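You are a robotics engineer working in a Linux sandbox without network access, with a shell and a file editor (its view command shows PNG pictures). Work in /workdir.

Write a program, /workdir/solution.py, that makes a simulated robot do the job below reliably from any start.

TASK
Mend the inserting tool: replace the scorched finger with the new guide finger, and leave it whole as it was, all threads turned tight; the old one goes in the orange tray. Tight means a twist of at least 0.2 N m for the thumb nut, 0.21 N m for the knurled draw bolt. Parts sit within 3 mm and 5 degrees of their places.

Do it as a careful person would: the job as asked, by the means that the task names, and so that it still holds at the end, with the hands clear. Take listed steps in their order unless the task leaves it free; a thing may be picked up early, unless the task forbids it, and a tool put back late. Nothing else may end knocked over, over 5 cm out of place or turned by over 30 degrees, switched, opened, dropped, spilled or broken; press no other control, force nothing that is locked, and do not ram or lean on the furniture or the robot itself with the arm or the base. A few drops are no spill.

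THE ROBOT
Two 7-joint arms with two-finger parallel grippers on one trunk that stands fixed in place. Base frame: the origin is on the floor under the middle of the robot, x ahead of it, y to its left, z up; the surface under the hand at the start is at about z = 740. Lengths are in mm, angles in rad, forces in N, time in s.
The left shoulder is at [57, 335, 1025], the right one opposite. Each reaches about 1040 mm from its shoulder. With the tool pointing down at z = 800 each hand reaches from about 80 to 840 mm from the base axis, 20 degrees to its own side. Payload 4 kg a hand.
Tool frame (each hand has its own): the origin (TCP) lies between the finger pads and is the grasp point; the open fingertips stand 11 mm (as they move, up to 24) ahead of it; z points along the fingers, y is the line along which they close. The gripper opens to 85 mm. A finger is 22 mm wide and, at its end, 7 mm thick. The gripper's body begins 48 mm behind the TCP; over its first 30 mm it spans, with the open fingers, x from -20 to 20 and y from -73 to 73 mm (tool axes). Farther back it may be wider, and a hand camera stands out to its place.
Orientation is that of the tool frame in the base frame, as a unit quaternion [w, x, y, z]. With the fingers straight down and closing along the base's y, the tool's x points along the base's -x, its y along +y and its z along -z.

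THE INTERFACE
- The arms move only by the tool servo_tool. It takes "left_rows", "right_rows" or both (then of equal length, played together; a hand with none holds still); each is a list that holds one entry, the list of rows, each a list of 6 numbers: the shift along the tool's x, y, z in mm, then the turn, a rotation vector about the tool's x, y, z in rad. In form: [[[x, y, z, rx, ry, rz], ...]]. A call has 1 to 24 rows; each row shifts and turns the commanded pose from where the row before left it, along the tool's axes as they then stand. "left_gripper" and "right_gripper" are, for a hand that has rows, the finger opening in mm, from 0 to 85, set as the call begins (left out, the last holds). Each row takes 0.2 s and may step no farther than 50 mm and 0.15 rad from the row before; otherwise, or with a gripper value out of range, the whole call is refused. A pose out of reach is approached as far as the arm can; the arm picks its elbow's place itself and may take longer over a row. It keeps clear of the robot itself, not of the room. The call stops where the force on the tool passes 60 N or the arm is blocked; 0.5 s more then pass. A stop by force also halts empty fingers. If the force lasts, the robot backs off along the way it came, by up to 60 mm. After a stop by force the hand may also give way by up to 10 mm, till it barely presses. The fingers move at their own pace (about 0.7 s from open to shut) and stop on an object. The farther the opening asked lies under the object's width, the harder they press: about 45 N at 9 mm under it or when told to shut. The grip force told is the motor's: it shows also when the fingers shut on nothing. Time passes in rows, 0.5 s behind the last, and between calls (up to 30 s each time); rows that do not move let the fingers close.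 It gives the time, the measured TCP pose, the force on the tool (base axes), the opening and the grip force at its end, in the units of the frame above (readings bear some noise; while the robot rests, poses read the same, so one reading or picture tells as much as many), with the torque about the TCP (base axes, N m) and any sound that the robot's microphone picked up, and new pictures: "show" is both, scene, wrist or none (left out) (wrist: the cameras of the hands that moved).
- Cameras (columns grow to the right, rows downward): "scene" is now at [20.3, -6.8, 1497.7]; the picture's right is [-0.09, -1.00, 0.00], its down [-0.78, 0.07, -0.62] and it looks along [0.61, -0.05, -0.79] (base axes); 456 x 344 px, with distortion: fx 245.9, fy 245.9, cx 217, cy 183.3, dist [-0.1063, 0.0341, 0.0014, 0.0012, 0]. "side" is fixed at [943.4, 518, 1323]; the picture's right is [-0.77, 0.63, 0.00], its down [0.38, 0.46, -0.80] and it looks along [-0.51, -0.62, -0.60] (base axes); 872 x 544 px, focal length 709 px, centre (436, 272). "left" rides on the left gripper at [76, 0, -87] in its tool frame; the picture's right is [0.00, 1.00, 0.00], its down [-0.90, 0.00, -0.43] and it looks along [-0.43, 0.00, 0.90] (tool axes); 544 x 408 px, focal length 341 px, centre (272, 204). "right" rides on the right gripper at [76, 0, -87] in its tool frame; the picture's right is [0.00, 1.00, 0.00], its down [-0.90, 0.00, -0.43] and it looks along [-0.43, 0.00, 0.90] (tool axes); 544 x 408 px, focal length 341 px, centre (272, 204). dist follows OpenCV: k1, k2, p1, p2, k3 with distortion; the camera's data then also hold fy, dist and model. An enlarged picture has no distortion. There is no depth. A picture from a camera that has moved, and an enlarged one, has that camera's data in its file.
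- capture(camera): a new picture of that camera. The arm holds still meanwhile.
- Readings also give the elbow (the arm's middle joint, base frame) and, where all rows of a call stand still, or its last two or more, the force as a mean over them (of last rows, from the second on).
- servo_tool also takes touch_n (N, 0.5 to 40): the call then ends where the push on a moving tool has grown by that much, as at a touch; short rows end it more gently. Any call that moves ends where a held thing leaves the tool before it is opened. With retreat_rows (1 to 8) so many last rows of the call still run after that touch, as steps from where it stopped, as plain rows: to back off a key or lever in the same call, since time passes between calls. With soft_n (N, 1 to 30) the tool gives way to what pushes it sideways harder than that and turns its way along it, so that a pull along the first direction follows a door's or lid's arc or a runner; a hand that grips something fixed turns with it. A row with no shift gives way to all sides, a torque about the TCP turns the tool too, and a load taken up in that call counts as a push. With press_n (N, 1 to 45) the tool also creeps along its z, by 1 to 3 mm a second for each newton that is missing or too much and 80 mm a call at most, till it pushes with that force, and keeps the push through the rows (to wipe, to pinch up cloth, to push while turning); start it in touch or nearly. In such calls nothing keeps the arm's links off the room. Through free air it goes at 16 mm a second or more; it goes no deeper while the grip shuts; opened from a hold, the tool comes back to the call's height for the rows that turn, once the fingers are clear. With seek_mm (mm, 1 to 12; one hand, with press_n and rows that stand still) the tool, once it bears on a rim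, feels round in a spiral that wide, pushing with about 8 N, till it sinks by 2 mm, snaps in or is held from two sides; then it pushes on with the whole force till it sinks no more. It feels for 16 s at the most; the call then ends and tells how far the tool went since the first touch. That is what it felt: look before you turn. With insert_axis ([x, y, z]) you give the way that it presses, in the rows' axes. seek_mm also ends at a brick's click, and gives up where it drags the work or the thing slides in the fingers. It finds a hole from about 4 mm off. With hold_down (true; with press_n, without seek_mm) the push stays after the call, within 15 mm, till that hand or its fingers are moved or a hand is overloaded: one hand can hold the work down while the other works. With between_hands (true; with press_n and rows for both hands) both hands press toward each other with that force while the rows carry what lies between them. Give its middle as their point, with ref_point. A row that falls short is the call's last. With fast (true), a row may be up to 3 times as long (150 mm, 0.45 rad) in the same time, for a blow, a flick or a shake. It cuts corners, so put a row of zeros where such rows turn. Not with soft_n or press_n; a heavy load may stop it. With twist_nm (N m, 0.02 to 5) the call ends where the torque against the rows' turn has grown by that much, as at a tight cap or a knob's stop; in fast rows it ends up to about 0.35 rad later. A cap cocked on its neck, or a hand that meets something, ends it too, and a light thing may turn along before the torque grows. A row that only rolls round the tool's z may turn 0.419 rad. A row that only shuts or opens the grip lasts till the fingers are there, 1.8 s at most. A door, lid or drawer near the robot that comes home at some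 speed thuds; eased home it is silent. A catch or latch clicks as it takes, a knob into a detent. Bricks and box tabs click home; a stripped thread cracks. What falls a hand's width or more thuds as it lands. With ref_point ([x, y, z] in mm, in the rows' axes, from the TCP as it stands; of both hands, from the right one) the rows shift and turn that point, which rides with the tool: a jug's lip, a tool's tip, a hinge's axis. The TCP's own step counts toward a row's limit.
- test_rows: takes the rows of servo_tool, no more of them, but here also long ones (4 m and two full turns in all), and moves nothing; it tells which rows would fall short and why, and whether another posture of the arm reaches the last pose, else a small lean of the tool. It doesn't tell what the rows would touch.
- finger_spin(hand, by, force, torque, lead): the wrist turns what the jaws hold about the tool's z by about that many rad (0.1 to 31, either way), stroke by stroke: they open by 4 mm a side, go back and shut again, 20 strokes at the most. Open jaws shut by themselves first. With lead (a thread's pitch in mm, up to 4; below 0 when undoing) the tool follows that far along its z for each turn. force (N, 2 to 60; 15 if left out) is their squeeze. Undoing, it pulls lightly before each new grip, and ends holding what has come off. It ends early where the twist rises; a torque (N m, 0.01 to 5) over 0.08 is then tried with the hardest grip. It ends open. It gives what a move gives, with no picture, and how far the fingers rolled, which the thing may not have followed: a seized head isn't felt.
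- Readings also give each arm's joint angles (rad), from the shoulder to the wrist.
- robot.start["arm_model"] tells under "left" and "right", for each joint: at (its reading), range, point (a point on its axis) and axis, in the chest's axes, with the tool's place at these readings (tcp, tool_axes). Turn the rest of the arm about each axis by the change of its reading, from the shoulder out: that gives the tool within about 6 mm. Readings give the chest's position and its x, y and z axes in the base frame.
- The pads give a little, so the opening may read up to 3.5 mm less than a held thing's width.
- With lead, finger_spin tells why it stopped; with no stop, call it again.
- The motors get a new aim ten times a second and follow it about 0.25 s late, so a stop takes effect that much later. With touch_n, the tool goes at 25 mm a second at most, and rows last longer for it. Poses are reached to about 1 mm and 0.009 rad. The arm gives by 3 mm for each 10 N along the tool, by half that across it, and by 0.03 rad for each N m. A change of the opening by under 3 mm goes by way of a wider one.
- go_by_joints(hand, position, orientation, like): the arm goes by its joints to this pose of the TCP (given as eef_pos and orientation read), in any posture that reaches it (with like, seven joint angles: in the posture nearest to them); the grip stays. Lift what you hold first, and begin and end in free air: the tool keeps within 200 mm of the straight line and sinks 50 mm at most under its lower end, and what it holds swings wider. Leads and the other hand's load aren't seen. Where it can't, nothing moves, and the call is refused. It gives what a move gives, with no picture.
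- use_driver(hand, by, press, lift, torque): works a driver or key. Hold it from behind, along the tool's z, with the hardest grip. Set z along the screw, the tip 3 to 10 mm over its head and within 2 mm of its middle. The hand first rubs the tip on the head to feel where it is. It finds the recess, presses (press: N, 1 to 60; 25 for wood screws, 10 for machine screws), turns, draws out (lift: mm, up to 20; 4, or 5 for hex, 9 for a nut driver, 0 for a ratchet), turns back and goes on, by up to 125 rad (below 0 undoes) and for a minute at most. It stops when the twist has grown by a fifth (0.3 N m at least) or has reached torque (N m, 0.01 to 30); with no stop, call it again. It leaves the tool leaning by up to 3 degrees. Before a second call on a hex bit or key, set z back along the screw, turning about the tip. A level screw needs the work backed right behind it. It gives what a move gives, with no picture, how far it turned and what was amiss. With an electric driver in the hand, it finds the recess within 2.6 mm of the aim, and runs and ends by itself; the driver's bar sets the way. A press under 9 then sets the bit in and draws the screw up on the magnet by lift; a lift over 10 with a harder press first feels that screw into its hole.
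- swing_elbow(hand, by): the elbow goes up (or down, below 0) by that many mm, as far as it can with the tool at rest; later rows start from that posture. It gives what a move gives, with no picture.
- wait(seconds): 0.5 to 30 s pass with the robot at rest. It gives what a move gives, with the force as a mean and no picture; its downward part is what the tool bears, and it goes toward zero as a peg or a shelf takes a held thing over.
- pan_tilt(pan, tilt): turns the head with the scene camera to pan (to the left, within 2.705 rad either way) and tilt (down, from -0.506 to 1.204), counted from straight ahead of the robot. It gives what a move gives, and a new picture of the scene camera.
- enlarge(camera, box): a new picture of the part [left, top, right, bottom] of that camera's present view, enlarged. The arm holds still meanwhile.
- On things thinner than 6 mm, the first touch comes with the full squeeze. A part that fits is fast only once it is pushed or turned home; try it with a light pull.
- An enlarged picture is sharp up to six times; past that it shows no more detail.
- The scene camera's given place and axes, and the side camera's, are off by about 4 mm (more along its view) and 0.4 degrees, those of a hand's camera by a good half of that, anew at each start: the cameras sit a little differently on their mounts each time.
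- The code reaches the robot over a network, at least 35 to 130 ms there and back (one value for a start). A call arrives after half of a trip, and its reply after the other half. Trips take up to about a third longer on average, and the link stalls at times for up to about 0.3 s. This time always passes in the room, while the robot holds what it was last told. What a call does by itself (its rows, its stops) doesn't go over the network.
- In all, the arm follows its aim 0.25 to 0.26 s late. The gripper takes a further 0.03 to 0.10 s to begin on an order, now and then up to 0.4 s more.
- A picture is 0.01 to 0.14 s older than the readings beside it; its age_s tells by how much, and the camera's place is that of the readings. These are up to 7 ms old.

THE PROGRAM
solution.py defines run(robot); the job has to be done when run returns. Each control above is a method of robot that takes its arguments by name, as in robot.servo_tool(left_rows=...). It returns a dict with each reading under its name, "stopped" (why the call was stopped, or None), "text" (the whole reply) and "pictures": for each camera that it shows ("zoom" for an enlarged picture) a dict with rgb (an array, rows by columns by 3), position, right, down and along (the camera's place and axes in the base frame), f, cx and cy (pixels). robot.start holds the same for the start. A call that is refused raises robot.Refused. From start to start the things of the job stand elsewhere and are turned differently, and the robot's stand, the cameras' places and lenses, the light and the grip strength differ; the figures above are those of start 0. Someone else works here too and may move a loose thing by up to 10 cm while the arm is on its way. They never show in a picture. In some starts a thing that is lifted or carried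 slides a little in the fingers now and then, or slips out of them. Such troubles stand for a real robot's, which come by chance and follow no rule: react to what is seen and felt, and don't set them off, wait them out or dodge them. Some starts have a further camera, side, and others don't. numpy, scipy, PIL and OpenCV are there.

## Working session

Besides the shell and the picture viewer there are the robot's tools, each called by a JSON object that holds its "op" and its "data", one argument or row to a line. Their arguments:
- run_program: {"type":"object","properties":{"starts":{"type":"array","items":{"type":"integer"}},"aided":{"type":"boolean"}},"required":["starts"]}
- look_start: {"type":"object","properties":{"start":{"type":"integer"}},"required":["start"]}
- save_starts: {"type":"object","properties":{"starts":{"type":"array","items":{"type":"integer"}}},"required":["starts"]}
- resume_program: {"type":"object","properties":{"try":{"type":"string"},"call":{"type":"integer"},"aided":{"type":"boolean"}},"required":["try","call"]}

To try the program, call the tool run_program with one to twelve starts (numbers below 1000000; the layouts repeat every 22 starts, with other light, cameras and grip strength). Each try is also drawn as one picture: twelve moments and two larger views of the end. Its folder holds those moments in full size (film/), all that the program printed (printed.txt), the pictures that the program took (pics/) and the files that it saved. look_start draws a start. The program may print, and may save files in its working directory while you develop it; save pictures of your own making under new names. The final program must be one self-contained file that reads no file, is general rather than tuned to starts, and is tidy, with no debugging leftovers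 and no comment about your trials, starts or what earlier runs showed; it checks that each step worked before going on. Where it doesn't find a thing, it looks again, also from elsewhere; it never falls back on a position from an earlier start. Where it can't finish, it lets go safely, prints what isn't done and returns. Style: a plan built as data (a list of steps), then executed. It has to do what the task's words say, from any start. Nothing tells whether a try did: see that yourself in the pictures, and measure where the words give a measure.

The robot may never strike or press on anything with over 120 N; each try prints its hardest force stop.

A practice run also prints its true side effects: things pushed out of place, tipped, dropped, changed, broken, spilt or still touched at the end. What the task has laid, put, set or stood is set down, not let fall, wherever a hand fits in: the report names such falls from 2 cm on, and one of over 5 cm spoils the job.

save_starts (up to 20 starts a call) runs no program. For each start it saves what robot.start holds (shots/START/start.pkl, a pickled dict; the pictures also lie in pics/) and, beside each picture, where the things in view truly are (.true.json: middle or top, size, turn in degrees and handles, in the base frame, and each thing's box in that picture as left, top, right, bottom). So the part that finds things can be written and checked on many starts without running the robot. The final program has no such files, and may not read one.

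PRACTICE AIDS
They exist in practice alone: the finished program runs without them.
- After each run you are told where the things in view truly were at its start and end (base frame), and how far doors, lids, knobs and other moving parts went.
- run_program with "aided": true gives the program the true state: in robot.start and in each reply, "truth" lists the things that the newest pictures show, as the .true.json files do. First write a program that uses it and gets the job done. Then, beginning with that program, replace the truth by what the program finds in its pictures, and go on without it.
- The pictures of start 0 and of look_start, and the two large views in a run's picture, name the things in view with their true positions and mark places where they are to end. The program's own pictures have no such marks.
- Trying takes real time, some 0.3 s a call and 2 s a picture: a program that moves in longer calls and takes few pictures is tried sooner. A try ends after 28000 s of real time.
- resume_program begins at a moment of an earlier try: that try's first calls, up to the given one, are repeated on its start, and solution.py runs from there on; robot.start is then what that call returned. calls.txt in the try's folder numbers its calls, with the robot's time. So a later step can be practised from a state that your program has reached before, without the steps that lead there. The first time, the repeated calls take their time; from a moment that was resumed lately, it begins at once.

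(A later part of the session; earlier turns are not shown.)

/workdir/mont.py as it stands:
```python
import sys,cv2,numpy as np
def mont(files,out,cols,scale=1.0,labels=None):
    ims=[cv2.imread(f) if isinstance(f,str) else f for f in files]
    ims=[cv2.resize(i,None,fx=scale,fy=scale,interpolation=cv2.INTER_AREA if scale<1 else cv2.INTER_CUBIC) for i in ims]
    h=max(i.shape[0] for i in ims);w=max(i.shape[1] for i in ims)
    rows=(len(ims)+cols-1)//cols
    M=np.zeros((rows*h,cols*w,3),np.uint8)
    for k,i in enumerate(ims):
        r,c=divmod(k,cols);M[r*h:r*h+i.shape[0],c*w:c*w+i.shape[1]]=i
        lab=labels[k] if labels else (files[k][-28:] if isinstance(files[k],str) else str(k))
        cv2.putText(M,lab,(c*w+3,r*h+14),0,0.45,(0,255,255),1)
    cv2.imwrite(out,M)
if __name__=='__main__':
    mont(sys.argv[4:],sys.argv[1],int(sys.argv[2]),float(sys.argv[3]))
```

{"op": "run_program", "data": {
  "starts": [145,146,147,148,149,150,151,152,153,154,155,156],
  "aided": false
}}

```text
start 145: the program ran to its end; ended at 1199 s after 604 calls; force stops 0; side effects: none; picture: runs/075_start145/film.png
truly, at the start (base frame, mm): guide finger middle [522.0, 610.0, 797.0], turned 30.0 degrees; guide finger middle [505.0, 620.0, 797.0], turned 90.0 degrees; guide finger middle [565.0, 390.0, 783.0], turned -90.0 degrees; guide finger middle [487.0, 590.0, 797.0], turned -150.0 degrees; clamp ring middle [505.0, 600.0, 784.0], turned -90.0 degrees; bronze stripper middle [505.0, 600.0, 814.0], turned -90.0 degrees; guide cap middle [505.0, 600.0, 839.0], turned -90.0 degrees; thumb nut middle [505.0, 662.0, 798.0], turned -90.0 degrees; thumb nut middle [505.0, 538.0, 799.0], turned -90.0 degrees; knurled draw bolt middle [505.0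, 600.0, 818.0], turned -90.0 degrees; scorched finger middle [487.0, 610.0, 797.0], turned 150.0 degrees; orange tray top [463.0, 387.0, 744.0], turned -52.0 degrees; orange tray middle [463.0, 387.0, 755.0], turned -52.0 degrees; inserting tool leaflet middle [757.0, 518.0, 873.0], turned -91.0 degrees
truly, at the end (base frame, mm): guide finger middle [522.0, 610.0, 797.0], turned 30.0 degrees; guide finger middle [505.0, 621.0, 797.0], turned 90.0 degrees; guide finger middle [487.0, 610.0, 797.0], turned 150.0 degrees; guide finger middle [487.0, 590.0, 797.0], turned -150.0 degrees; clamp ring middle [505.0, 600.0, 784.0], turned -90.0 degrees; bronze stripper middle [505.0, 600.0, 814.0], turned -90.0 degrees; guide cap middle [505.0, 600.0, 839.0], turned -90.0 degrees; thumb nut middle [505.0, 662.0, 798.0], turned 142.0 degrees; thumb nut middle [505.0, 538.0, 798.0], turned 46.0 degrees; knurled draw bolt middle [369.0, 879.0, 789.0], turned -175.0 degrees; scorched finger middle [462.0, 390.0, 748.0], turned -67.0 degrees; orange tray top [463.0, 387.0, 744.0], turned -52.0 degrees; orange tray middle [463.0, 387.0, 755.0], turned -52.0 degrees
the draw bolt slipped out of the hand; trying again
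the fingers did not find the draw bolt; trying again
the fingers did not find the draw bolt; trying again
Stopped: the draw bolt is nowhere to be seen.
Not done: bring (draw bolt, tool); screw on (draw bolt); inspect; withdraw.

start 146: the program ran to its end; ended at 1146 s after 524 calls; force stops 0; side effects: none; picture: runs/075_start146/film.png
truly, at the start (base frame, mm): guide finger middle [696.0, 53.0, 797.0], turned -135.0 degrees; guide finger middle [716.0, 48.0, 797.0], turned -75.0 degrees; guide finger middle [605.0, -124.0, 783.0], turned -135.0 degrees; guide finger middle [691.0, 72.0, 797.0], turned 165.0 degrees; clamp ring middle [711.0, 67.0, 784.0], turned -135.0 degrees; bronze stripper middle [711.0, 67.0, 814.0], turned -135.0 degrees; guide cap middle [711.0, 67.0, 839.0], turned -135.0 degrees; thumb nut middle [755.0, 111.0, 798.0], turned -135.0 degrees; thumb nut middle [667.0, 23.0, 799.0], turned -135.0 degrees; knurled draw bolt middle [711.0, 67.0, 818.0], turned -135.0 degrees; scorched finger middle [705.0, 86.0, 797.0], turned 105.0 degrees; orange tray top [435.0, -110.0, 744.0], turned -135.0 degrees; orange tray middle [435.0, -110.0, 755.0], turned -135.0 degrees; inserting tool leaflet middle [819.0, -129.0, 873.0], turned -139.0 degrees
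truly, at the end (base frame, mm): guide finger middle [696.0, 53.0, 797.0], turned -135.0 degrees; guide finger middle [716.0, 48.0, 797.0], turned -75.0 degrees; guide finger middle [705.0, 87.0, 797.0], turned 105.0 degrees; guide finger middle [691.0, 72.0, 797.0], turned 165.0 degrees; clamp ring middle [710.0, 67.0, 784.0], turned -135.0 degrees; bronze stripper middle [711.0, 67.0, 814.0], turned -135.0 degrees; guide cap middle [711.0, 67.0, 839.0], turned -135.0 degrees; thumb nut middle [755.0, 111.0, 798.0], turned 133.0 degrees; thumb nut middle [667.0, 23.0, 798.0], turned 3.0 degrees; knurled draw bolt middle [711.0, 67.0, 818.0], turned -24.0 degrees; scorched finger middle [432.0, -115.0, 747.0], turned -24.0 degrees; orange tray top [435.0, -110.0, 744.0], turned -135.0 degrees
The tool is mended.

start 147: the program ran to its end; ended at 1195 s after 590 calls; force stops 0; side effects: none; picture: runs/075_start147/film.png
truly, at the start (base frame, mm): guide finger middle [455.0, 130.0, 797.0], turned -90.0 degrees; guide finger middle [472.0, 140.0, 797.0], turned -30.0 degrees; guide finger middle [472.0, 160.0, 797.0], turned 30.0 degrees; guide finger middle [455.0, 170.0, 797.0], turned 90.0 degrees; guide finger middle [515.0, -60.0, 783.0], turned -90.0 degrees; guide finger middle [438.0, 140.0, 797.0], turned -150.0 degrees; clamp ring middle [455.0, 150.0, 784.0], turned -90.0 degrees; bronze stripper middle [455.0, 150.0, 814.0], turned -90.0 degrees; guide cap middle [455.0, 150.0, 839.0], turned -90.0 degrees; thumb nut middle [455.0, 212.0, 798.0], turned -90.0 degrees; thumb nut middle [455.0, 88.0, 799.0], turned -90.0 degrees; knurled draw bolt middle [455.0, 150.0, 818.0], turned -90.0 degrees; scorched finger middle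 [438.0, 160.0, 797.0], turned 150.0 degrees; orange tray top [385.0, -170.0, 744.0], turned -90.0 degrees; inserting tool leaflet middle [663.0, 137.0, 873.0], turned -94.0 degrees; orange tray middle [385.0, -170.0, 755.0], turned -90.0 degrees
truly, at the end (base frame, mm): guide finger middle [455.0, 130.0, 797.0], turned -90.0 degrees; guide finger middle [472.0, 140.0, 797.0], turned -30.0 degrees; guide finger middle [473.0, 160.0, 797.0], turned 28.0 degrees; guide finger middle [437.0, 160.0, 797.0], turned 150.0 degrees; guide finger middle [437.0, 140.0, 797.0], turned -150.0 degrees; clamp ring middle [455.0, 150.0, 784.0], turned -90.0 degrees; bronze stripper middle [455.0, 150.0, 814.0], turned -93.0 degrees; guide cap middle [455.0, 150.0, 839.0], turned -90.0 degrees; thumb nut middle [455.0, 212.0, 798.0], turned 138.0 degrees; thumb nut middle [455.0, 88.0, 798.0], turned -110.0 degrees; knurled draw bolt middle [455.0, 150.0, 818.0], turned 12.0 degrees; scorched finger middle [384.0, -173.0, 747.0], turned 157.0 degrees; orange tray top [385.0, -170.0, 744.0], turned -90.0 degrees; cross screwdriver middle [320.0, 840.0, 755.0], turned 86.0 degrees
the clamp ring slipped out of the hand; trying again
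the scorched finger slipped out of the hand; trying again
the clamp ring has slid in the hand; setting it straight
The tool is mended.

start 148: the program ran to its end; ended at 1168 s after 543 calls; force stops 0; side effects: none; picture: runs/075_start148/film.png
truly, at the start (base frame, mm): guide finger middle [696.0, 53.0, 797.0], turned -135.0 degrees; guide finger middle [716.0, 48.0, 797.0], turned -75.0 degrees; guide finger middle [605.0, -124.0, 783.0], turned -135.0 degrees; guide finger middle [691.0, 72.0, 797.0], turned 165.0 degrees; clamp ring middle [711.0, 67.0, 784.0], turned -135.0 degrees; bronze stripper middle [711.0, 67.0, 814.0], turned -135.0 degrees; guide cap middle [711.0, 67.0, 839.0], turned -135.0 degrees; thumb nut middle [755.0, 111.0, 798.0], turned -135.0 degrees; thumb nut middle [667.0, 23.0, 799.0], turned -135.0 degrees; knurled draw bolt middle [711.0, 67.0, 818.0], turned -135.0 degrees; scorched finger middle [705.0, 86.0, 797.0], turned 105.0 degrees; orange tray top [435.0, -110.0, 744.0], turned -135.0 degrees; orange tray middle [435.0, -110.0, 755.0], turned -135.0 degrees; inserting tool leaflet middle [925.0, -129.0, 873.0], turned -134.0 degrees
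truly, at the end (base frame, mm): guide finger middle [697.0, 53.0, 797.0], turned -135.0 degrees; guide finger middle [716.0, 48.0, 797.0], turned -75.0 degrees; guide finger middle [705.0, 87.0, 797.0], turned 105.0 degrees; guide finger middle [691.0, 72.0, 797.0], turned 165.0 degrees; clamp ring middle [710.0, 68.0, 784.0], turned -135.0 degrees; bronze stripper middle [711.0, 67.0, 814.0], turned -135.0 degrees; guide cap middle [711.0, 68.0, 839.0], turned -135.0 degrees; thumb nut middle [755.0, 111.0, 798.0], turned 148.0 degrees; thumb nut middle [667.0, 23.0, 798.0], turned 9.0 degrees; knurled draw bolt middle [711.0, 67.0, 818.0], turned -32.0 degrees; scorched finger middle [430.0, -114.0, 747.0], turned -43.0 degrees; orange tray top [435.0, -110.0, 744.0], turned -135.0 degrees
The tool is mended.

start 149: the program ran to its end; ended at 1089 s after 559 calls; force stops 0; side effects: none; picture: runs/075_start149/film.png
truly, at the start (base frame, mm): guide finger middle [455.0, 130.0, 797.0], turned -90.0 degrees; guide finger middle [472.0, 140.0, 797.0], turned -30.0 degrees; guide finger middle [472.0, 160.0, 797.0], turned 30.0 degrees; guide finger middle [455.0, 170.0, 797.0], turned 90.0 degrees; guide finger middle [515.0, -60.0, 783.0], turned -90.0 degrees; guide finger middle [438.0, 140.0, 797.0], turned -150.0 degrees; clamp ring middle [455.0, 150.0, 784.0], turned -90.0 degrees; bronze stripper middle [455.0, 150.0, 814.0], turned -90.0 degrees; guide cap middle [455.0, 150.0, 839.0], turned -90.0 degrees; thumb nut middle [455.0, 212.0, 798.0], turned -90.0 degrees; thumb nut middle [455.0, 88.0, 799.0], turned -90.0 degrees; knurled draw bolt middle [455.0, 150.0, 818.0], turned -90.0 degrees; scorched finger middle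 [438.0, 160.0, 797.0], turned 150.0 degrees; orange tray top [400.0, -23.0, 744.0], turned -168.0 degrees; orange tray middle [400.0, -23.0, 755.0], turned -168.0 degrees; through screw middle [415.0, 707.0, 784.0], turned -90.0 degrees
truly, at the end (base frame, mm): guide finger middle [455.0, 130.0, 797.0], turned -90.0 degrees; guide finger middle [472.0, 160.0, 797.0], turned 30.0 degrees; guide finger middle [455.0, 170.0, 797.0], turned 90.0 degrees; guide finger middle [437.0, 161.0, 797.0], turned 150.0 degrees; guide finger middle [437.0, 140.0, 797.0], turned -150.0 degrees; clamp ring middle [454.0, 150.0, 784.0], turned -90.0 degrees; bronze stripper middle [455.0, 150.0, 814.0], turned -92.0 degrees; guide cap middle [455.0, 150.0, 839.0], turned -90.0 degrees; thumb nut middle [455.0, 212.0, 798.0], turned 122.0 degrees; thumb nut middle [455.0, 88.0, 798.0], turned 40.0 degrees; knurled draw bolt middle [455.0, 150.0, 818.0], turned 15.0 degrees; scorched finger middle [398.0, -26.0, 747.0], turned 135.0 degrees; orange tray top [400.0, -23.0, 744.0], turned -168.0 degrees; cross screwdriver middle [320.0, 840.0, 755.0], turned 86.0 degrees
the clamp ring has slid in the hand; setting it straight
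The tool is mended.

start 150: the program ran to its end; ended at 1191 s after 565 calls; force stops 0; side effects: none; picture: runs/075_start150/film.png
truly, at the start (base frame, mm): guide finger middle [696.0, 53.0, 797.0], turned -135.0 degrees; guide finger middle [730.0, 62.0, 797.0], turned -15.0 degrees; guide finger middle [725.0, 81.0, 797.0], turned 45.0 degrees; guide finger middle [605.0, -124.0, 783.0], turned -135.0 degrees; guide finger middle [691.0, 72.0, 797.0], turned 165.0 degrees; clamp ring middle [711.0, 67.0, 784.0], turned -135.0 degrees; bronze stripper middle [711.0, 67.0, 814.0], turned -135.0 degrees; guide cap middle [711.0, 67.0, 839.0], turned -135.0 degrees; thumb nut middle [755.0, 111.0, 798.0], turned -135.0 degrees; thumb nut middle [667.0, 23.0, 799.0], turned -135.0 degrees; knurled draw bolt middle [711.0, 67.0, 818.0], turned -135.0 degrees; scorched finger middle [705.0, 86.0, 797.0], turned 105.0 degrees; orange tray top [435.0, -110.0, 744.0], turned -135.0 degrees; orange tray middle [435.0, -110.0, 755.0], turned -135.0 degrees
truly, at the end (base frame, mm): guide finger middle [696.0, 53.0, 797.0], turned -135.0 degrees; guide finger middle [716.0, 48.0, 797.0], turned -75.0 degrees; guide finger middle [730.0, 62.0, 797.0], turned -15.0 degrees; guide finger middle [725.0, 82.0, 797.0], turned 45.0 degrees; guide finger middle [705.0, 87.0, 797.0], turned 105.0 degrees; guide finger middle [691.0, 73.0, 797.0], turned 165.0 degrees; clamp ring middle [710.0, 67.0, 784.0], turned -136.0 degrees; bronze stripper middle [711.0, 67.0, 814.0], turned -136.0 degrees; guide cap middle [711.0, 67.0, 839.0], turned -135.0 degrees; thumb nut middle [755.0, 111.0, 798.0], turned 108.0 degrees; thumb nut middle [667.0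, 23.0, 798.0], turned 8.0 degrees; knurled draw bolt middle [711.0, 67.0, 818.0], turned -17.0 degrees; scorched finger middle [433.0, -111.0, 747.0], turned -23.0 degrees; orange tray top [435.0, -110.0, 744.0], turned -135.0 degrees
the clamp ring has slid in the hand; setting it straight
The tool is mended.

start 151: the program ran to its end; ended at 1549 s after 824 calls; force stops 0; side effects: none; picture: runs/075_start151/film.png
truly, at the start (base frame, mm): guide finger middle [555.0, 30.0, 797.0], turned -90.0 degrees; guide finger middle [572.0, 40.0, 797.0], turned -30.0 degrees; guide finger middle [572.0, 60.0, 797.0], turned 30.0 degrees; guide finger middle [555.0, 70.0, 797.0], turned 90.0 degrees; guide finger middle [615.0, -160.0, 783.0], turned -90.0 degrees; guide finger middle [538.0, 40.0, 797.0], turned -150.0 degrees; clamp ring middle [555.0, 50.0, 784.0], turned -90.0 degrees; bronze stripper middle [555.0, 50.0, 814.0], turned -90.0 degrees; guide cap middle [555.0, 50.0, 839.0], turned -90.0 degrees; thumb nut middle [555.0, 112.0, 798.0], turned -90.0 degrees; thumb nut middle [555.0, -12.0, 799.0], turned -90.0 degrees; knurled draw bolt middle [555.0, 50.0, 818.0], turned -90.0 degrees; scorched finger middle [538.0, 60.0, 797.0], turned 150.0 degrees; orange tray top [610.0, -259.0, 746.0], turned 98.0 degrees; orange tray middle [610.0, -260.0, 757.0], turned 98.0 degrees; inserting tool leaflet middle [853.0, 36.0, 873.0], turned -109.0 degrees
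truly, at the end (base frame, mm): guide finger middle [555.0, 30.0, 797.0], turned -90.0 degrees; guide finger middle [573.0, 60.0, 797.0], turned 30.0 degrees; guide finger middle [555.0, 71.0, 797.0], turned 90.0 degrees; guide finger middle [537.0, 61.0, 797.0], turned 150.0 degrees; guide finger middle [538.0, 40.0, 797.0], turned -150.0 degrees; clamp ring middle [555.0, 51.0, 784.0], turned -90.0 degrees; bronze stripper middle [555.0, 51.0, 814.0], turned -90.0 degrees; guide cap middle [555.0, 51.0, 839.0], turned -90.0 degrees; thumb nut middle [555.0, 112.0, 798.0], turned 125.0 degrees; thumb nut middle [555.0, -12.0, 798.0], turned 159.0 degrees; knurled draw bolt middle [555.0, 50.0, 818.0], turned 8.0 degrees; scorched finger middle [611.0, -268.0, 750.0], turned 83.0 degrees; orange tray top [610.0, -259.0, 746.0], turned 98.0 degrees; through screw middle [515.0, 607.0, 784.0], turned -90.0 degrees; through screw middle [515.0, 633.0, 784.0], turned -90.0 degrees; cross screwdriver middle [420.0, 740.0, 755.0], turned 86.0 degrees
the first nut slipped out of the hand; trying again
the clamp ring has slid in the hand; setting it straight
the draw bolt does not go in; gripping it anew
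the draw bolt slipped out of the hand; trying again
the draw bolt does not go in; gripping it anew
The tool is mended.

start 152: the program ran to its end; ended at 1219 s after 544 calls; force stops 0; side effects: none; picture: runs/075_start152/film.png
truly, at the start (base frame, mm): guide finger middle [705.0, 120.0, 797.0], turned 90.0 degrees; guide finger middle [765.0, -110.0, 783.0], turned -90.0 degrees; clamp ring middle [705.0, 100.0, 784.0], turned -90.0 degrees; bronze stripper middle [705.0, 100.0, 814.0], turned -90.0 degrees; guide cap middle [705.0, 100.0, 839.0], turned -90.0 degrees; thumb nut middle [705.0, 162.0, 798.0], turned -90.0 degrees; thumb nut middle [705.0, 38.0, 799.0], turned -90.0 degrees; knurled draw bolt middle [705.0, 100.0, 818.0], turned -90.0 degrees; scorched finger middle [688.0, 110.0, 797.0], turned 150.0 degrees; orange tray top [770.0, -207.0, 747.0], turned 82.0 degrees
truly, at the end (base frame, mm): guide finger middle [705.0, 80.0, 797.0], turned -90.0 degrees; guide finger middle [705.0, 120.0, 797.0], turned 90.0 degrees; guide finger middle [687.0, 110.0, 797.0], turned -30.0 degrees; guide finger middle [687.0, 90.0, 797.0], turned -150.0 degrees; clamp ring middle [704.0, 100.0, 784.0], turned -90.0 degrees; bronze stripper middle [705.0, 100.0, 814.0], turned -89.0 degrees; guide cap middle [705.0, 100.0, 839.0], turned -90.0 degrees; thumb nut middle [705.0, 162.0, 798.0], turned 155.0 degrees; thumb nut middle [705.0, 38.0, 798.0], turned 73.0 degrees; knurled draw bolt middle [705.0, 100.0, 818.0], turned 3.0 degrees; scorched finger middle [774.0, -210.0, 751.0], turned -157.0 degrees; orange tray top [770.0, -207.0, 747.0], turned 82.0 degrees
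The tool is mended.

start 153: the program ran to its end; ended at 1098 s after 540 calls; force stops 0; side effects: none; picture: runs/075_start153/film.png
truly, at the start (base frame, mm): guide finger middle [630.0, -405.0, 797.0], turned 180.0 degrees; guide finger middle [640.0, -422.0, 797.0], turned -120.0 degrees; guide finger middle [660.0, -422.0, 797.0], turned -60.0 degrees; guide finger middle [670.0, -405.0, 797.0], turned 0.0 degrees; guide finger middle [440.0, -465.0, 783.0], turned 180.0 degrees; guide finger middle [640.0, -388.0, 797.0], turned 120.0 degrees; clamp ring middle [650.0, -405.0, 784.0], turned 180.0 degrees; bronze stripper middle [650.0, -405.0, 814.0], turned -180.0 degrees; guide cap middle [650.0, -405.0, 839.0], turned 180.0 degrees; thumb nut middle [712.0, -405.0, 798.0], turned 180.0 degrees; thumb nut middle [588.0, -405.0, 799.0], turned -180.0 degrees; knurled draw bolt middle [650.0, -405.0, 818.0], turned 180.0 degrees; scorched finger middle [660.0, -388.0, 797.0], turned 60.0 degrees; orange tray top [460.0, -356.0, 744.0], turned -17.0 degrees; orange tray middle [460.0, -356.0, 755.0], turned -17.0 degrees; inserting tool leaflet middle [710.0, -649.0, 873.0], turned -175.0 degrees
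truly, at the end (base frame, mm): guide finger middle [630.0, -405.0, 797.0], turned 180.0 degrees; guide finger middle [640.0, -422.0, 797.0], turned -120.0 degrees; guide finger middle [671.0, -405.0, 797.0], turned 0.0 degrees; guide finger middle [660.0, -387.0, 797.0], turned 60.0 degrees; guide finger middle [640.0, -387.0, 797.0], turned 120.0 degrees; clamp ring middle [650.0, -405.0, 784.0], turned 180.0 degrees; bronze stripper middle [650.0, -405.0, 814.0], turned -178.0 degrees; guide cap middle [650.0, -405.0, 839.0], turned 180.0 degrees; thumb nut middle [712.0, -405.0, 798.0], turned 31.0 degrees; thumb nut middle [588.0, -405.0, 798.0], turned -11.0 degrees; knurled draw bolt middle [650.0, -405.0, 818.0], turned -123.0 degrees; scorched finger middle [453.0, -350.0, 747.0], turned 45.0 degrees; orange tray top [460.0, -356.0, 744.0], turned -17.0 degrees
The tool is mended.

start 154: the program ran to its end; ended at 1156 s after 538 calls; force stops 0; side effects: none; picture: runs/075_start154/film.png
truly, at the start (base frame, mm): guide finger middle [605.0, 80.0, 797.0], turned -90.0 degrees; guide finger middle [622.0, 90.0, 797.0], turned -30.0 degrees; guide finger middle [605.0, 120.0, 797.0], turned 90.0 degrees; guide finger middle [665.0, -110.0, 783.0], turned -90.0 degrees; guide finger middle [588.0, 90.0, 797.0], turned -150.0 degrees; clamp ring middle [605.0, 100.0, 784.0], turned -90.0 degrees; bronze stripper middle [605.0, 100.0, 814.0], turned -90.0 degrees; guide cap middle [605.0, 100.0, 839.0], turned -90.0 degrees; thumb nut middle [605.0, 162.0, 798.0], turned -90.0 degrees; thumb nut middle [605.0, 38.0, 799.0], turned -90.0 degrees; knurled draw bolt middle [605.0, 100.0, 818.0], turned -90.0 degrees; scorched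 finger middle [588.0, 110.0, 797.0], turned 150.0 degrees; orange tray top [564.0, -111.0, 744.0], turned -5.0 degrees; orange tray middle [564.0, -111.0, 755.0], turned -5.0 degrees; inserting tool leaflet middle [814.0, 69.0, 873.0], turned -83.0 degrees
truly, at the end (base frame, mm): guide finger middle [605.0, 80.0, 797.0], turned -90.0 degrees; guide finger middle [622.0, 90.0, 797.0], turned -30.0 degrees; guide finger middle [587.0, 110.0, 797.0], turned 150.0 degrees; guide finger middle [587.0, 90.0, 797.0], turned -147.0 degrees; clamp ring middle [604.0, 100.0, 784.0], turned -90.0 degrees; bronze stripper middle [605.0, 100.0, 814.0], turned -94.0 degrees; guide cap middle [605.0, 100.0, 839.0], turned -90.0 degrees; thumb nut middle [605.0, 162.0, 798.0], turned 169.0 degrees; thumb nut middle [605.0, 38.0, 798.0], turned 62.0 degrees; knurled draw bolt middle [605.0, 100.0, 818.0], turned 23.0 degrees; scorched finger middle [562.0, -117.0, 747.0], turned 158.0 degrees; orange tray top [564.0, -111.0, 744.0], turned -5.0 degrees
The tool is mended.

start 155: the program ran to its end; ended at 1100 s after 539 calls; force stops 0; side effects: none; picture: runs/075_start155/film.png
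truly, at the start (base frame, mm): guide finger middle [555.0, 30.0, 797.0], turned -90.0 degrees; guide finger middle [572.0, 40.0, 797.0], turned -30.0 degrees; guide finger middle [572.0, 60.0, 797.0], turned 30.0 degrees; guide finger middle [555.0, 70.0, 797.0], turned 90.0 degrees; guide finger middle [615.0, -160.0, 783.0], turned -90.0 degrees; guide finger middle [538.0, 40.0, 797.0], turned -150.0 degrees; clamp ring middle [555.0, 50.0, 784.0], turned -90.0 degrees; bronze stripper middle [555.0, 50.0, 814.0], turned -90.0 degrees; guide cap middle [555.0, 50.0, 839.0], turned -90.0 degrees; thumb nut middle [555.0, 112.0, 798.0], turned -90.0 degrees; thumb nut middle [555.0, -12.0, 799.0], turned -90.0 degrees; knurled draw bolt middle [555.0, 50.0, 818.0], turned -90.0 degrees; scorched finger middle [538.0, 60.0, 797.0], turned 150.0 degrees; orange tray top [500.0, -93.0, 744.0], turned -10.0 degrees; orange tray middle [500.0, -93.0, 755.0], turned -10.0 degrees; inserting tool leaflet middle [776.0, 26.0, 873.0], turned -78.0 degrees
truly, at the end (base frame, mm): guide finger middle [555.0, 30.0, 797.0], turned -90.0 degrees; guide finger middle [572.0, 40.0, 797.0], turned -30.0 degrees; guide finger middle [573.0, 60.0, 797.0], turned 30.0 degrees; guide finger middle [555.0, 71.0, 797.0], turned 90.0 degrees; guide finger middle [537.0, 60.0, 797.0], turned 150.0 degrees; guide finger middle [537.0, 40.0, 797.0], turned -147.0 degrees; clamp ring middle [555.0, 51.0, 784.0], turned -90.0 degrees; bronze stripper middle [555.0, 50.0, 814.0], turned -89.0 degrees; guide cap middle [555.0, 50.0, 839.0], turned -90.0 degrees; thumb nut middle [555.0, 112.0, 798.0], turned 173.0 degrees; thumb nut middle [555.0, -12.0, 798.0], turned -112.0 degrees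; knurled draw bolt middle [555.0, 50.0, 818.0], turned 29.0 degrees; scorched finger middle [495.0, -98.0, 747.0], turned 135.0 degrees; orange tray top [500.0, -93.0, 744.0], turned -10.0 degrees; cross screwdriver middle [420.0, 740.0, 755.0], turned 86.0 degrees
The tool is mended.

start 156: the program ran to its end; ended at 1126 s after 573 calls; force stops 0; side effects: none; picture: runs/075_start156/film.png
truly, at the start (base frame, mm): guide finger middle [472.0, 660.0, 797.0], turned 30.0 degrees; guide finger middle [455.0, 670.0, 797.0], turned 90.0 degrees; guide finger middle [515.0, 440.0, 783.0], turned -90.0 degrees; guide finger middle [438.0, 640.0, 797.0], turned -150.0 degrees; clamp ring middle [455.0, 650.0, 784.0], turned -90.0 degrees; bronze stripper middle [455.0, 650.0, 814.0], turned -90.0 degrees; guide cap middle [455.0, 650.0, 839.0], turned -90.0 degrees; thumb nut middle [455.0, 712.0, 798.0], turned -90.0 degrees; thumb nut middle [455.0, 588.0, 799.0], turned -90.0 degrees; knurled draw bolt middle [455.0, 650.0, 818.0], turned -90.0 degrees; scorched finger middle [438.0, 660.0, 797.0], turned 150.0 degrees; orange tray top [385.0, 330.0, 744.0], turned -90.0 degrees; inserting tool leaflet middle [722.0, 699.0, 873.0], turned -96.0 degrees; orange tray middle [385.0, 330.0, 755.0], turned -90.0 degrees
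truly, at the end (base frame, mm): guide finger middle [455.0, 630.0, 797.0], turned -90.0 degrees; guide finger middle [472.0, 640.0, 797.0], turned -30.0 degrees; guide finger middle [473.0, 660.0, 797.0], turned 30.0 degrees; guide finger middle [455.0, 671.0, 797.0], turned 90.0 degrees; guide finger middle [437.0, 660.0, 797.0], turned 150.0 degrees; guide finger middle [437.0, 640.0, 797.0], turned -150.0 degrees; clamp ring middle [454.0, 650.0, 784.0], turned -90.0 degrees; bronze stripper middle [455.0, 651.0, 814.0], turned -87.0 degrees; guide cap middle [455.0, 651.0, 839.0], turned -90.0 degrees; thumb nut middle [455.0, 712.0, 798.0], turned 167.0 degrees; thumb nut middle [455.0, 588.0, 798.0], turned 61.0 degrees; knurled draw bolt middle [455.0, 650.0, 818.0], turned 88.0 degrees; scorched finger middle [384.0, 328.0, 748.0], turned 67.0 degrees; orange tray top [385.0, 330.0, 744.0], turned -90.0 degrees; orange tray middle [385.0, 330.0, 755.0], turned -90.0 degrees
The tool is mended.
```

```bash
cd /workdir && cmp solution.py sol_075.py && ls runs/075_start145/pics/*.png | sed 's#.*/##' | sort -n | tail -42 | tr '\n' ' '; python3 -c "
import mont,glob
fs=sorted(glob.glob('runs/075_start145/pics/*_left.png'),key=lambda f:int(f.split('/')[-1].split('_')[0]))
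fs=[f for f in fs if int(f.split('/')[-1].split('_')[0])>540][:12]
mont.mont(fs,'v/a.png',3,0.85)
"
```

```text
558_left.png 560_left.png 562_left.png 565_left.png 567_left.png 569_left.png 571_left.png 573_left.png 575_left.png 577_left.png 579_left.png 581_left.png 583_left.png 585_left.png 587_left.png 589_left.png 591_left.png 593_left.png 612_left.png 614_left.png 616_left.png 618_left.png 620_left.png 622_left.png 624_left.png 626_left.png 629_left.png 631_left.png 633_left.png 635_left.png 637_left.png 639_left.png 641_left.png 643_left.png 645_left.png 647_left.png 649_left.png 651_left.png 653_left.png 655_left.png 657_left.png 660_left.png 
```

View /workdir/v/a.png

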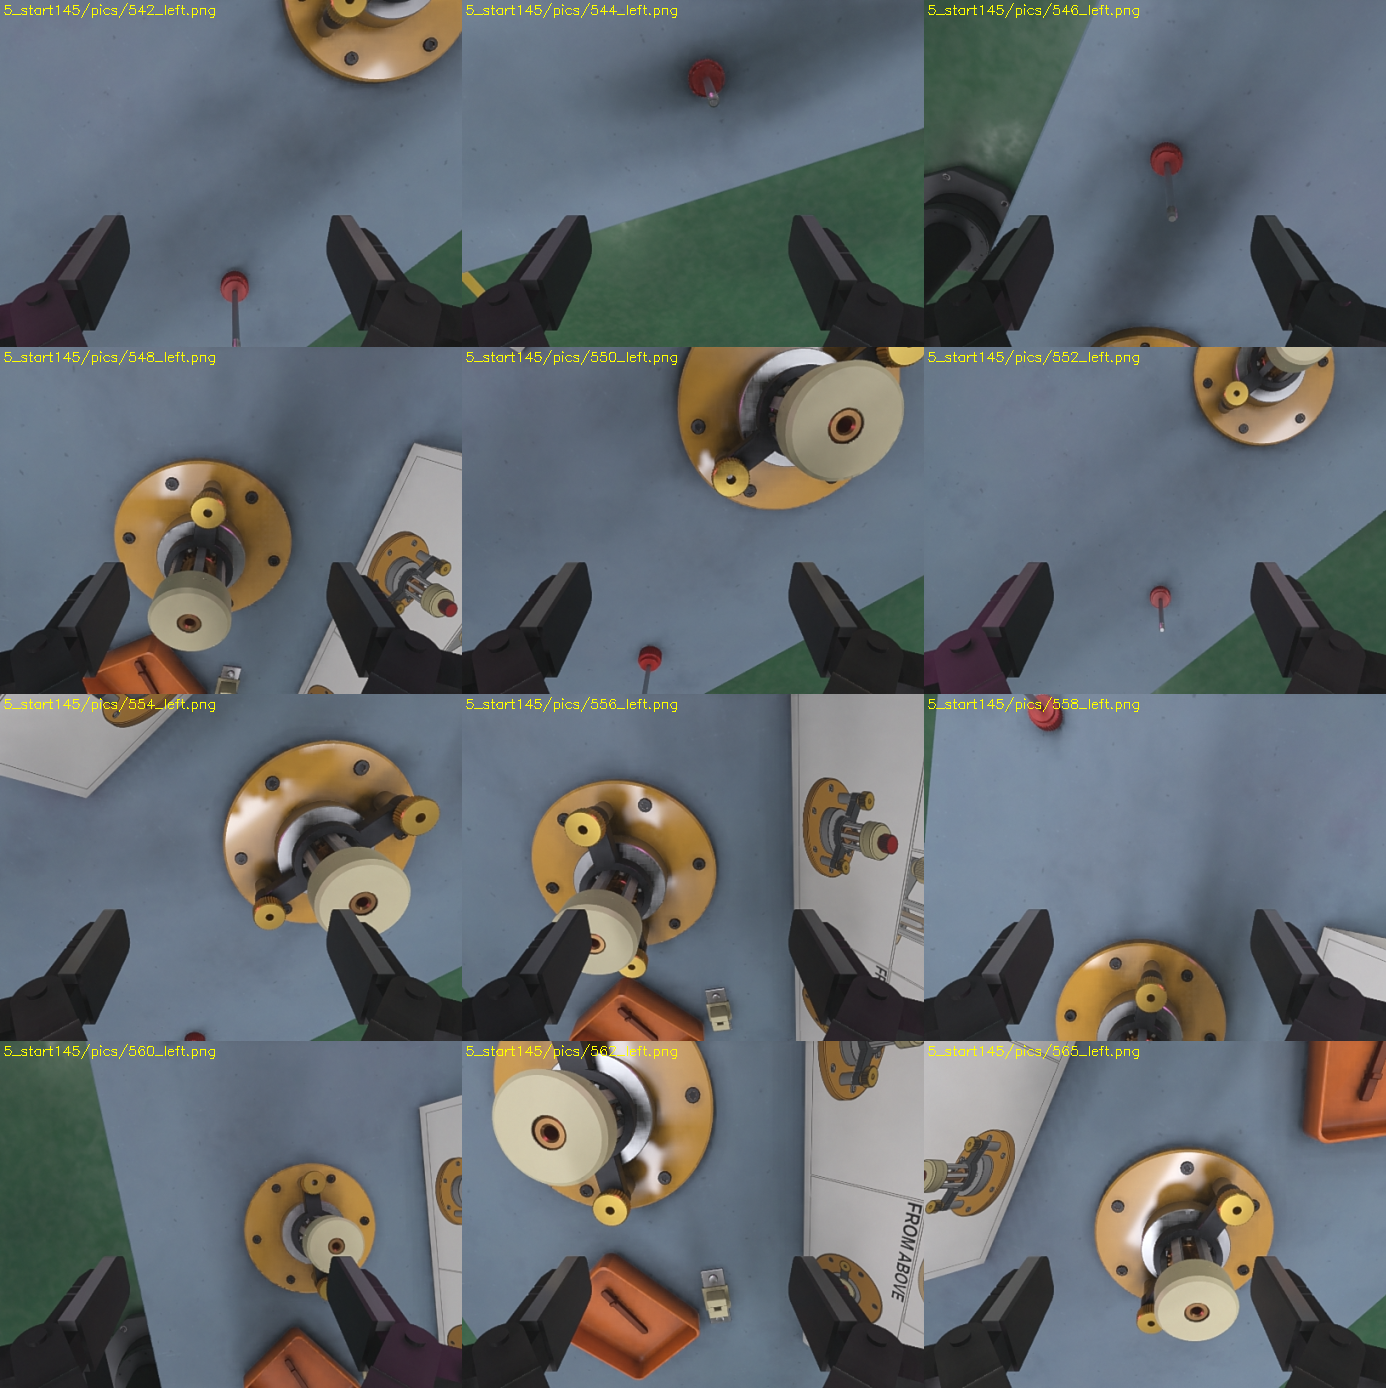

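```bash
cd /workdir && cmp solution.py sol_075.py && echo same && python3 -m py_compile solution.py && echo compiles && wc -l solution.py && grep -nE "open\(|pickle|truth|\.save\(|imwrite|np\.load|trial|start [0-9]" solution.py | head -20; ls -dt */ | head -10
```

```text
same
compiles
1844 solution.py
__pycache__/
runs/
src_075/
v/
src_070/
src_061/
src_052/
src_050/
src_037/
src_034/
```

```bash
cd /workdir && ls -t runs | head -15; for d in $(ls -d runs/*075* runs/075*/* 2>/dev/null | head -30); do if [ -f $d/printed.txt ]; then echo "== $d"; tail -n 14 $d/printed.txt | cut -c1-220; fi; done
```

```text
075_start151
075_start147
075_start150
075_start145
075_start154
075_start152
075_start146
075_start148
075_start153
075_start156
075_start149
075_start155
074_start141
073_start144
072_start141
== runs/075_start145
the draw bolt slipped out of the hand; trying again
the fingers did not find the draw bolt; trying again
the fingers did not find the draw bolt; trying again
Stopped: the draw bolt is nowhere to be seen.
Not done: bring (draw bolt, tool); screw on (draw bolt); inspect; withdraw.
== runs/075_start146
The tool is mended.
== runs/075_start147
the clamp ring slipped out of the hand; trying again
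the scorched finger slipped out of the hand; trying again
the clamp ring has slid in the hand; setting it straight
The tool is mended.
== runs/075_start148
The tool is mended.
== runs/075_start149
the clamp ring has slid in the hand; setting it straight
The tool is mended.
```

```bash
cd /workdir && for s in 150 151 152 153 154 155 156; do d=runs/075_start$s; echo "== $d"; tail -n 14 $d/printed.txt | cut -c1-220; done
```

```text
== runs/075_start150
the clamp ring has slid in the hand; setting it straight
The tool is mended.
== runs/075_start151
the first nut slipped out of the hand; trying again
the clamp ring has slid in the hand; setting it straight
the draw bolt does not go in; gripping it anew
the draw bolt slipped out of the hand; trying again
the draw bolt does not go in; gripping it anew
The tool is mended.
== runs/075_start152
The tool is mended.
== runs/075_start153
The tool is mended.
== runs/075_start154
The tool is mended.
== runs/075_start155
The tool is mended.
== runs/075_start156
The tool is mended.
```

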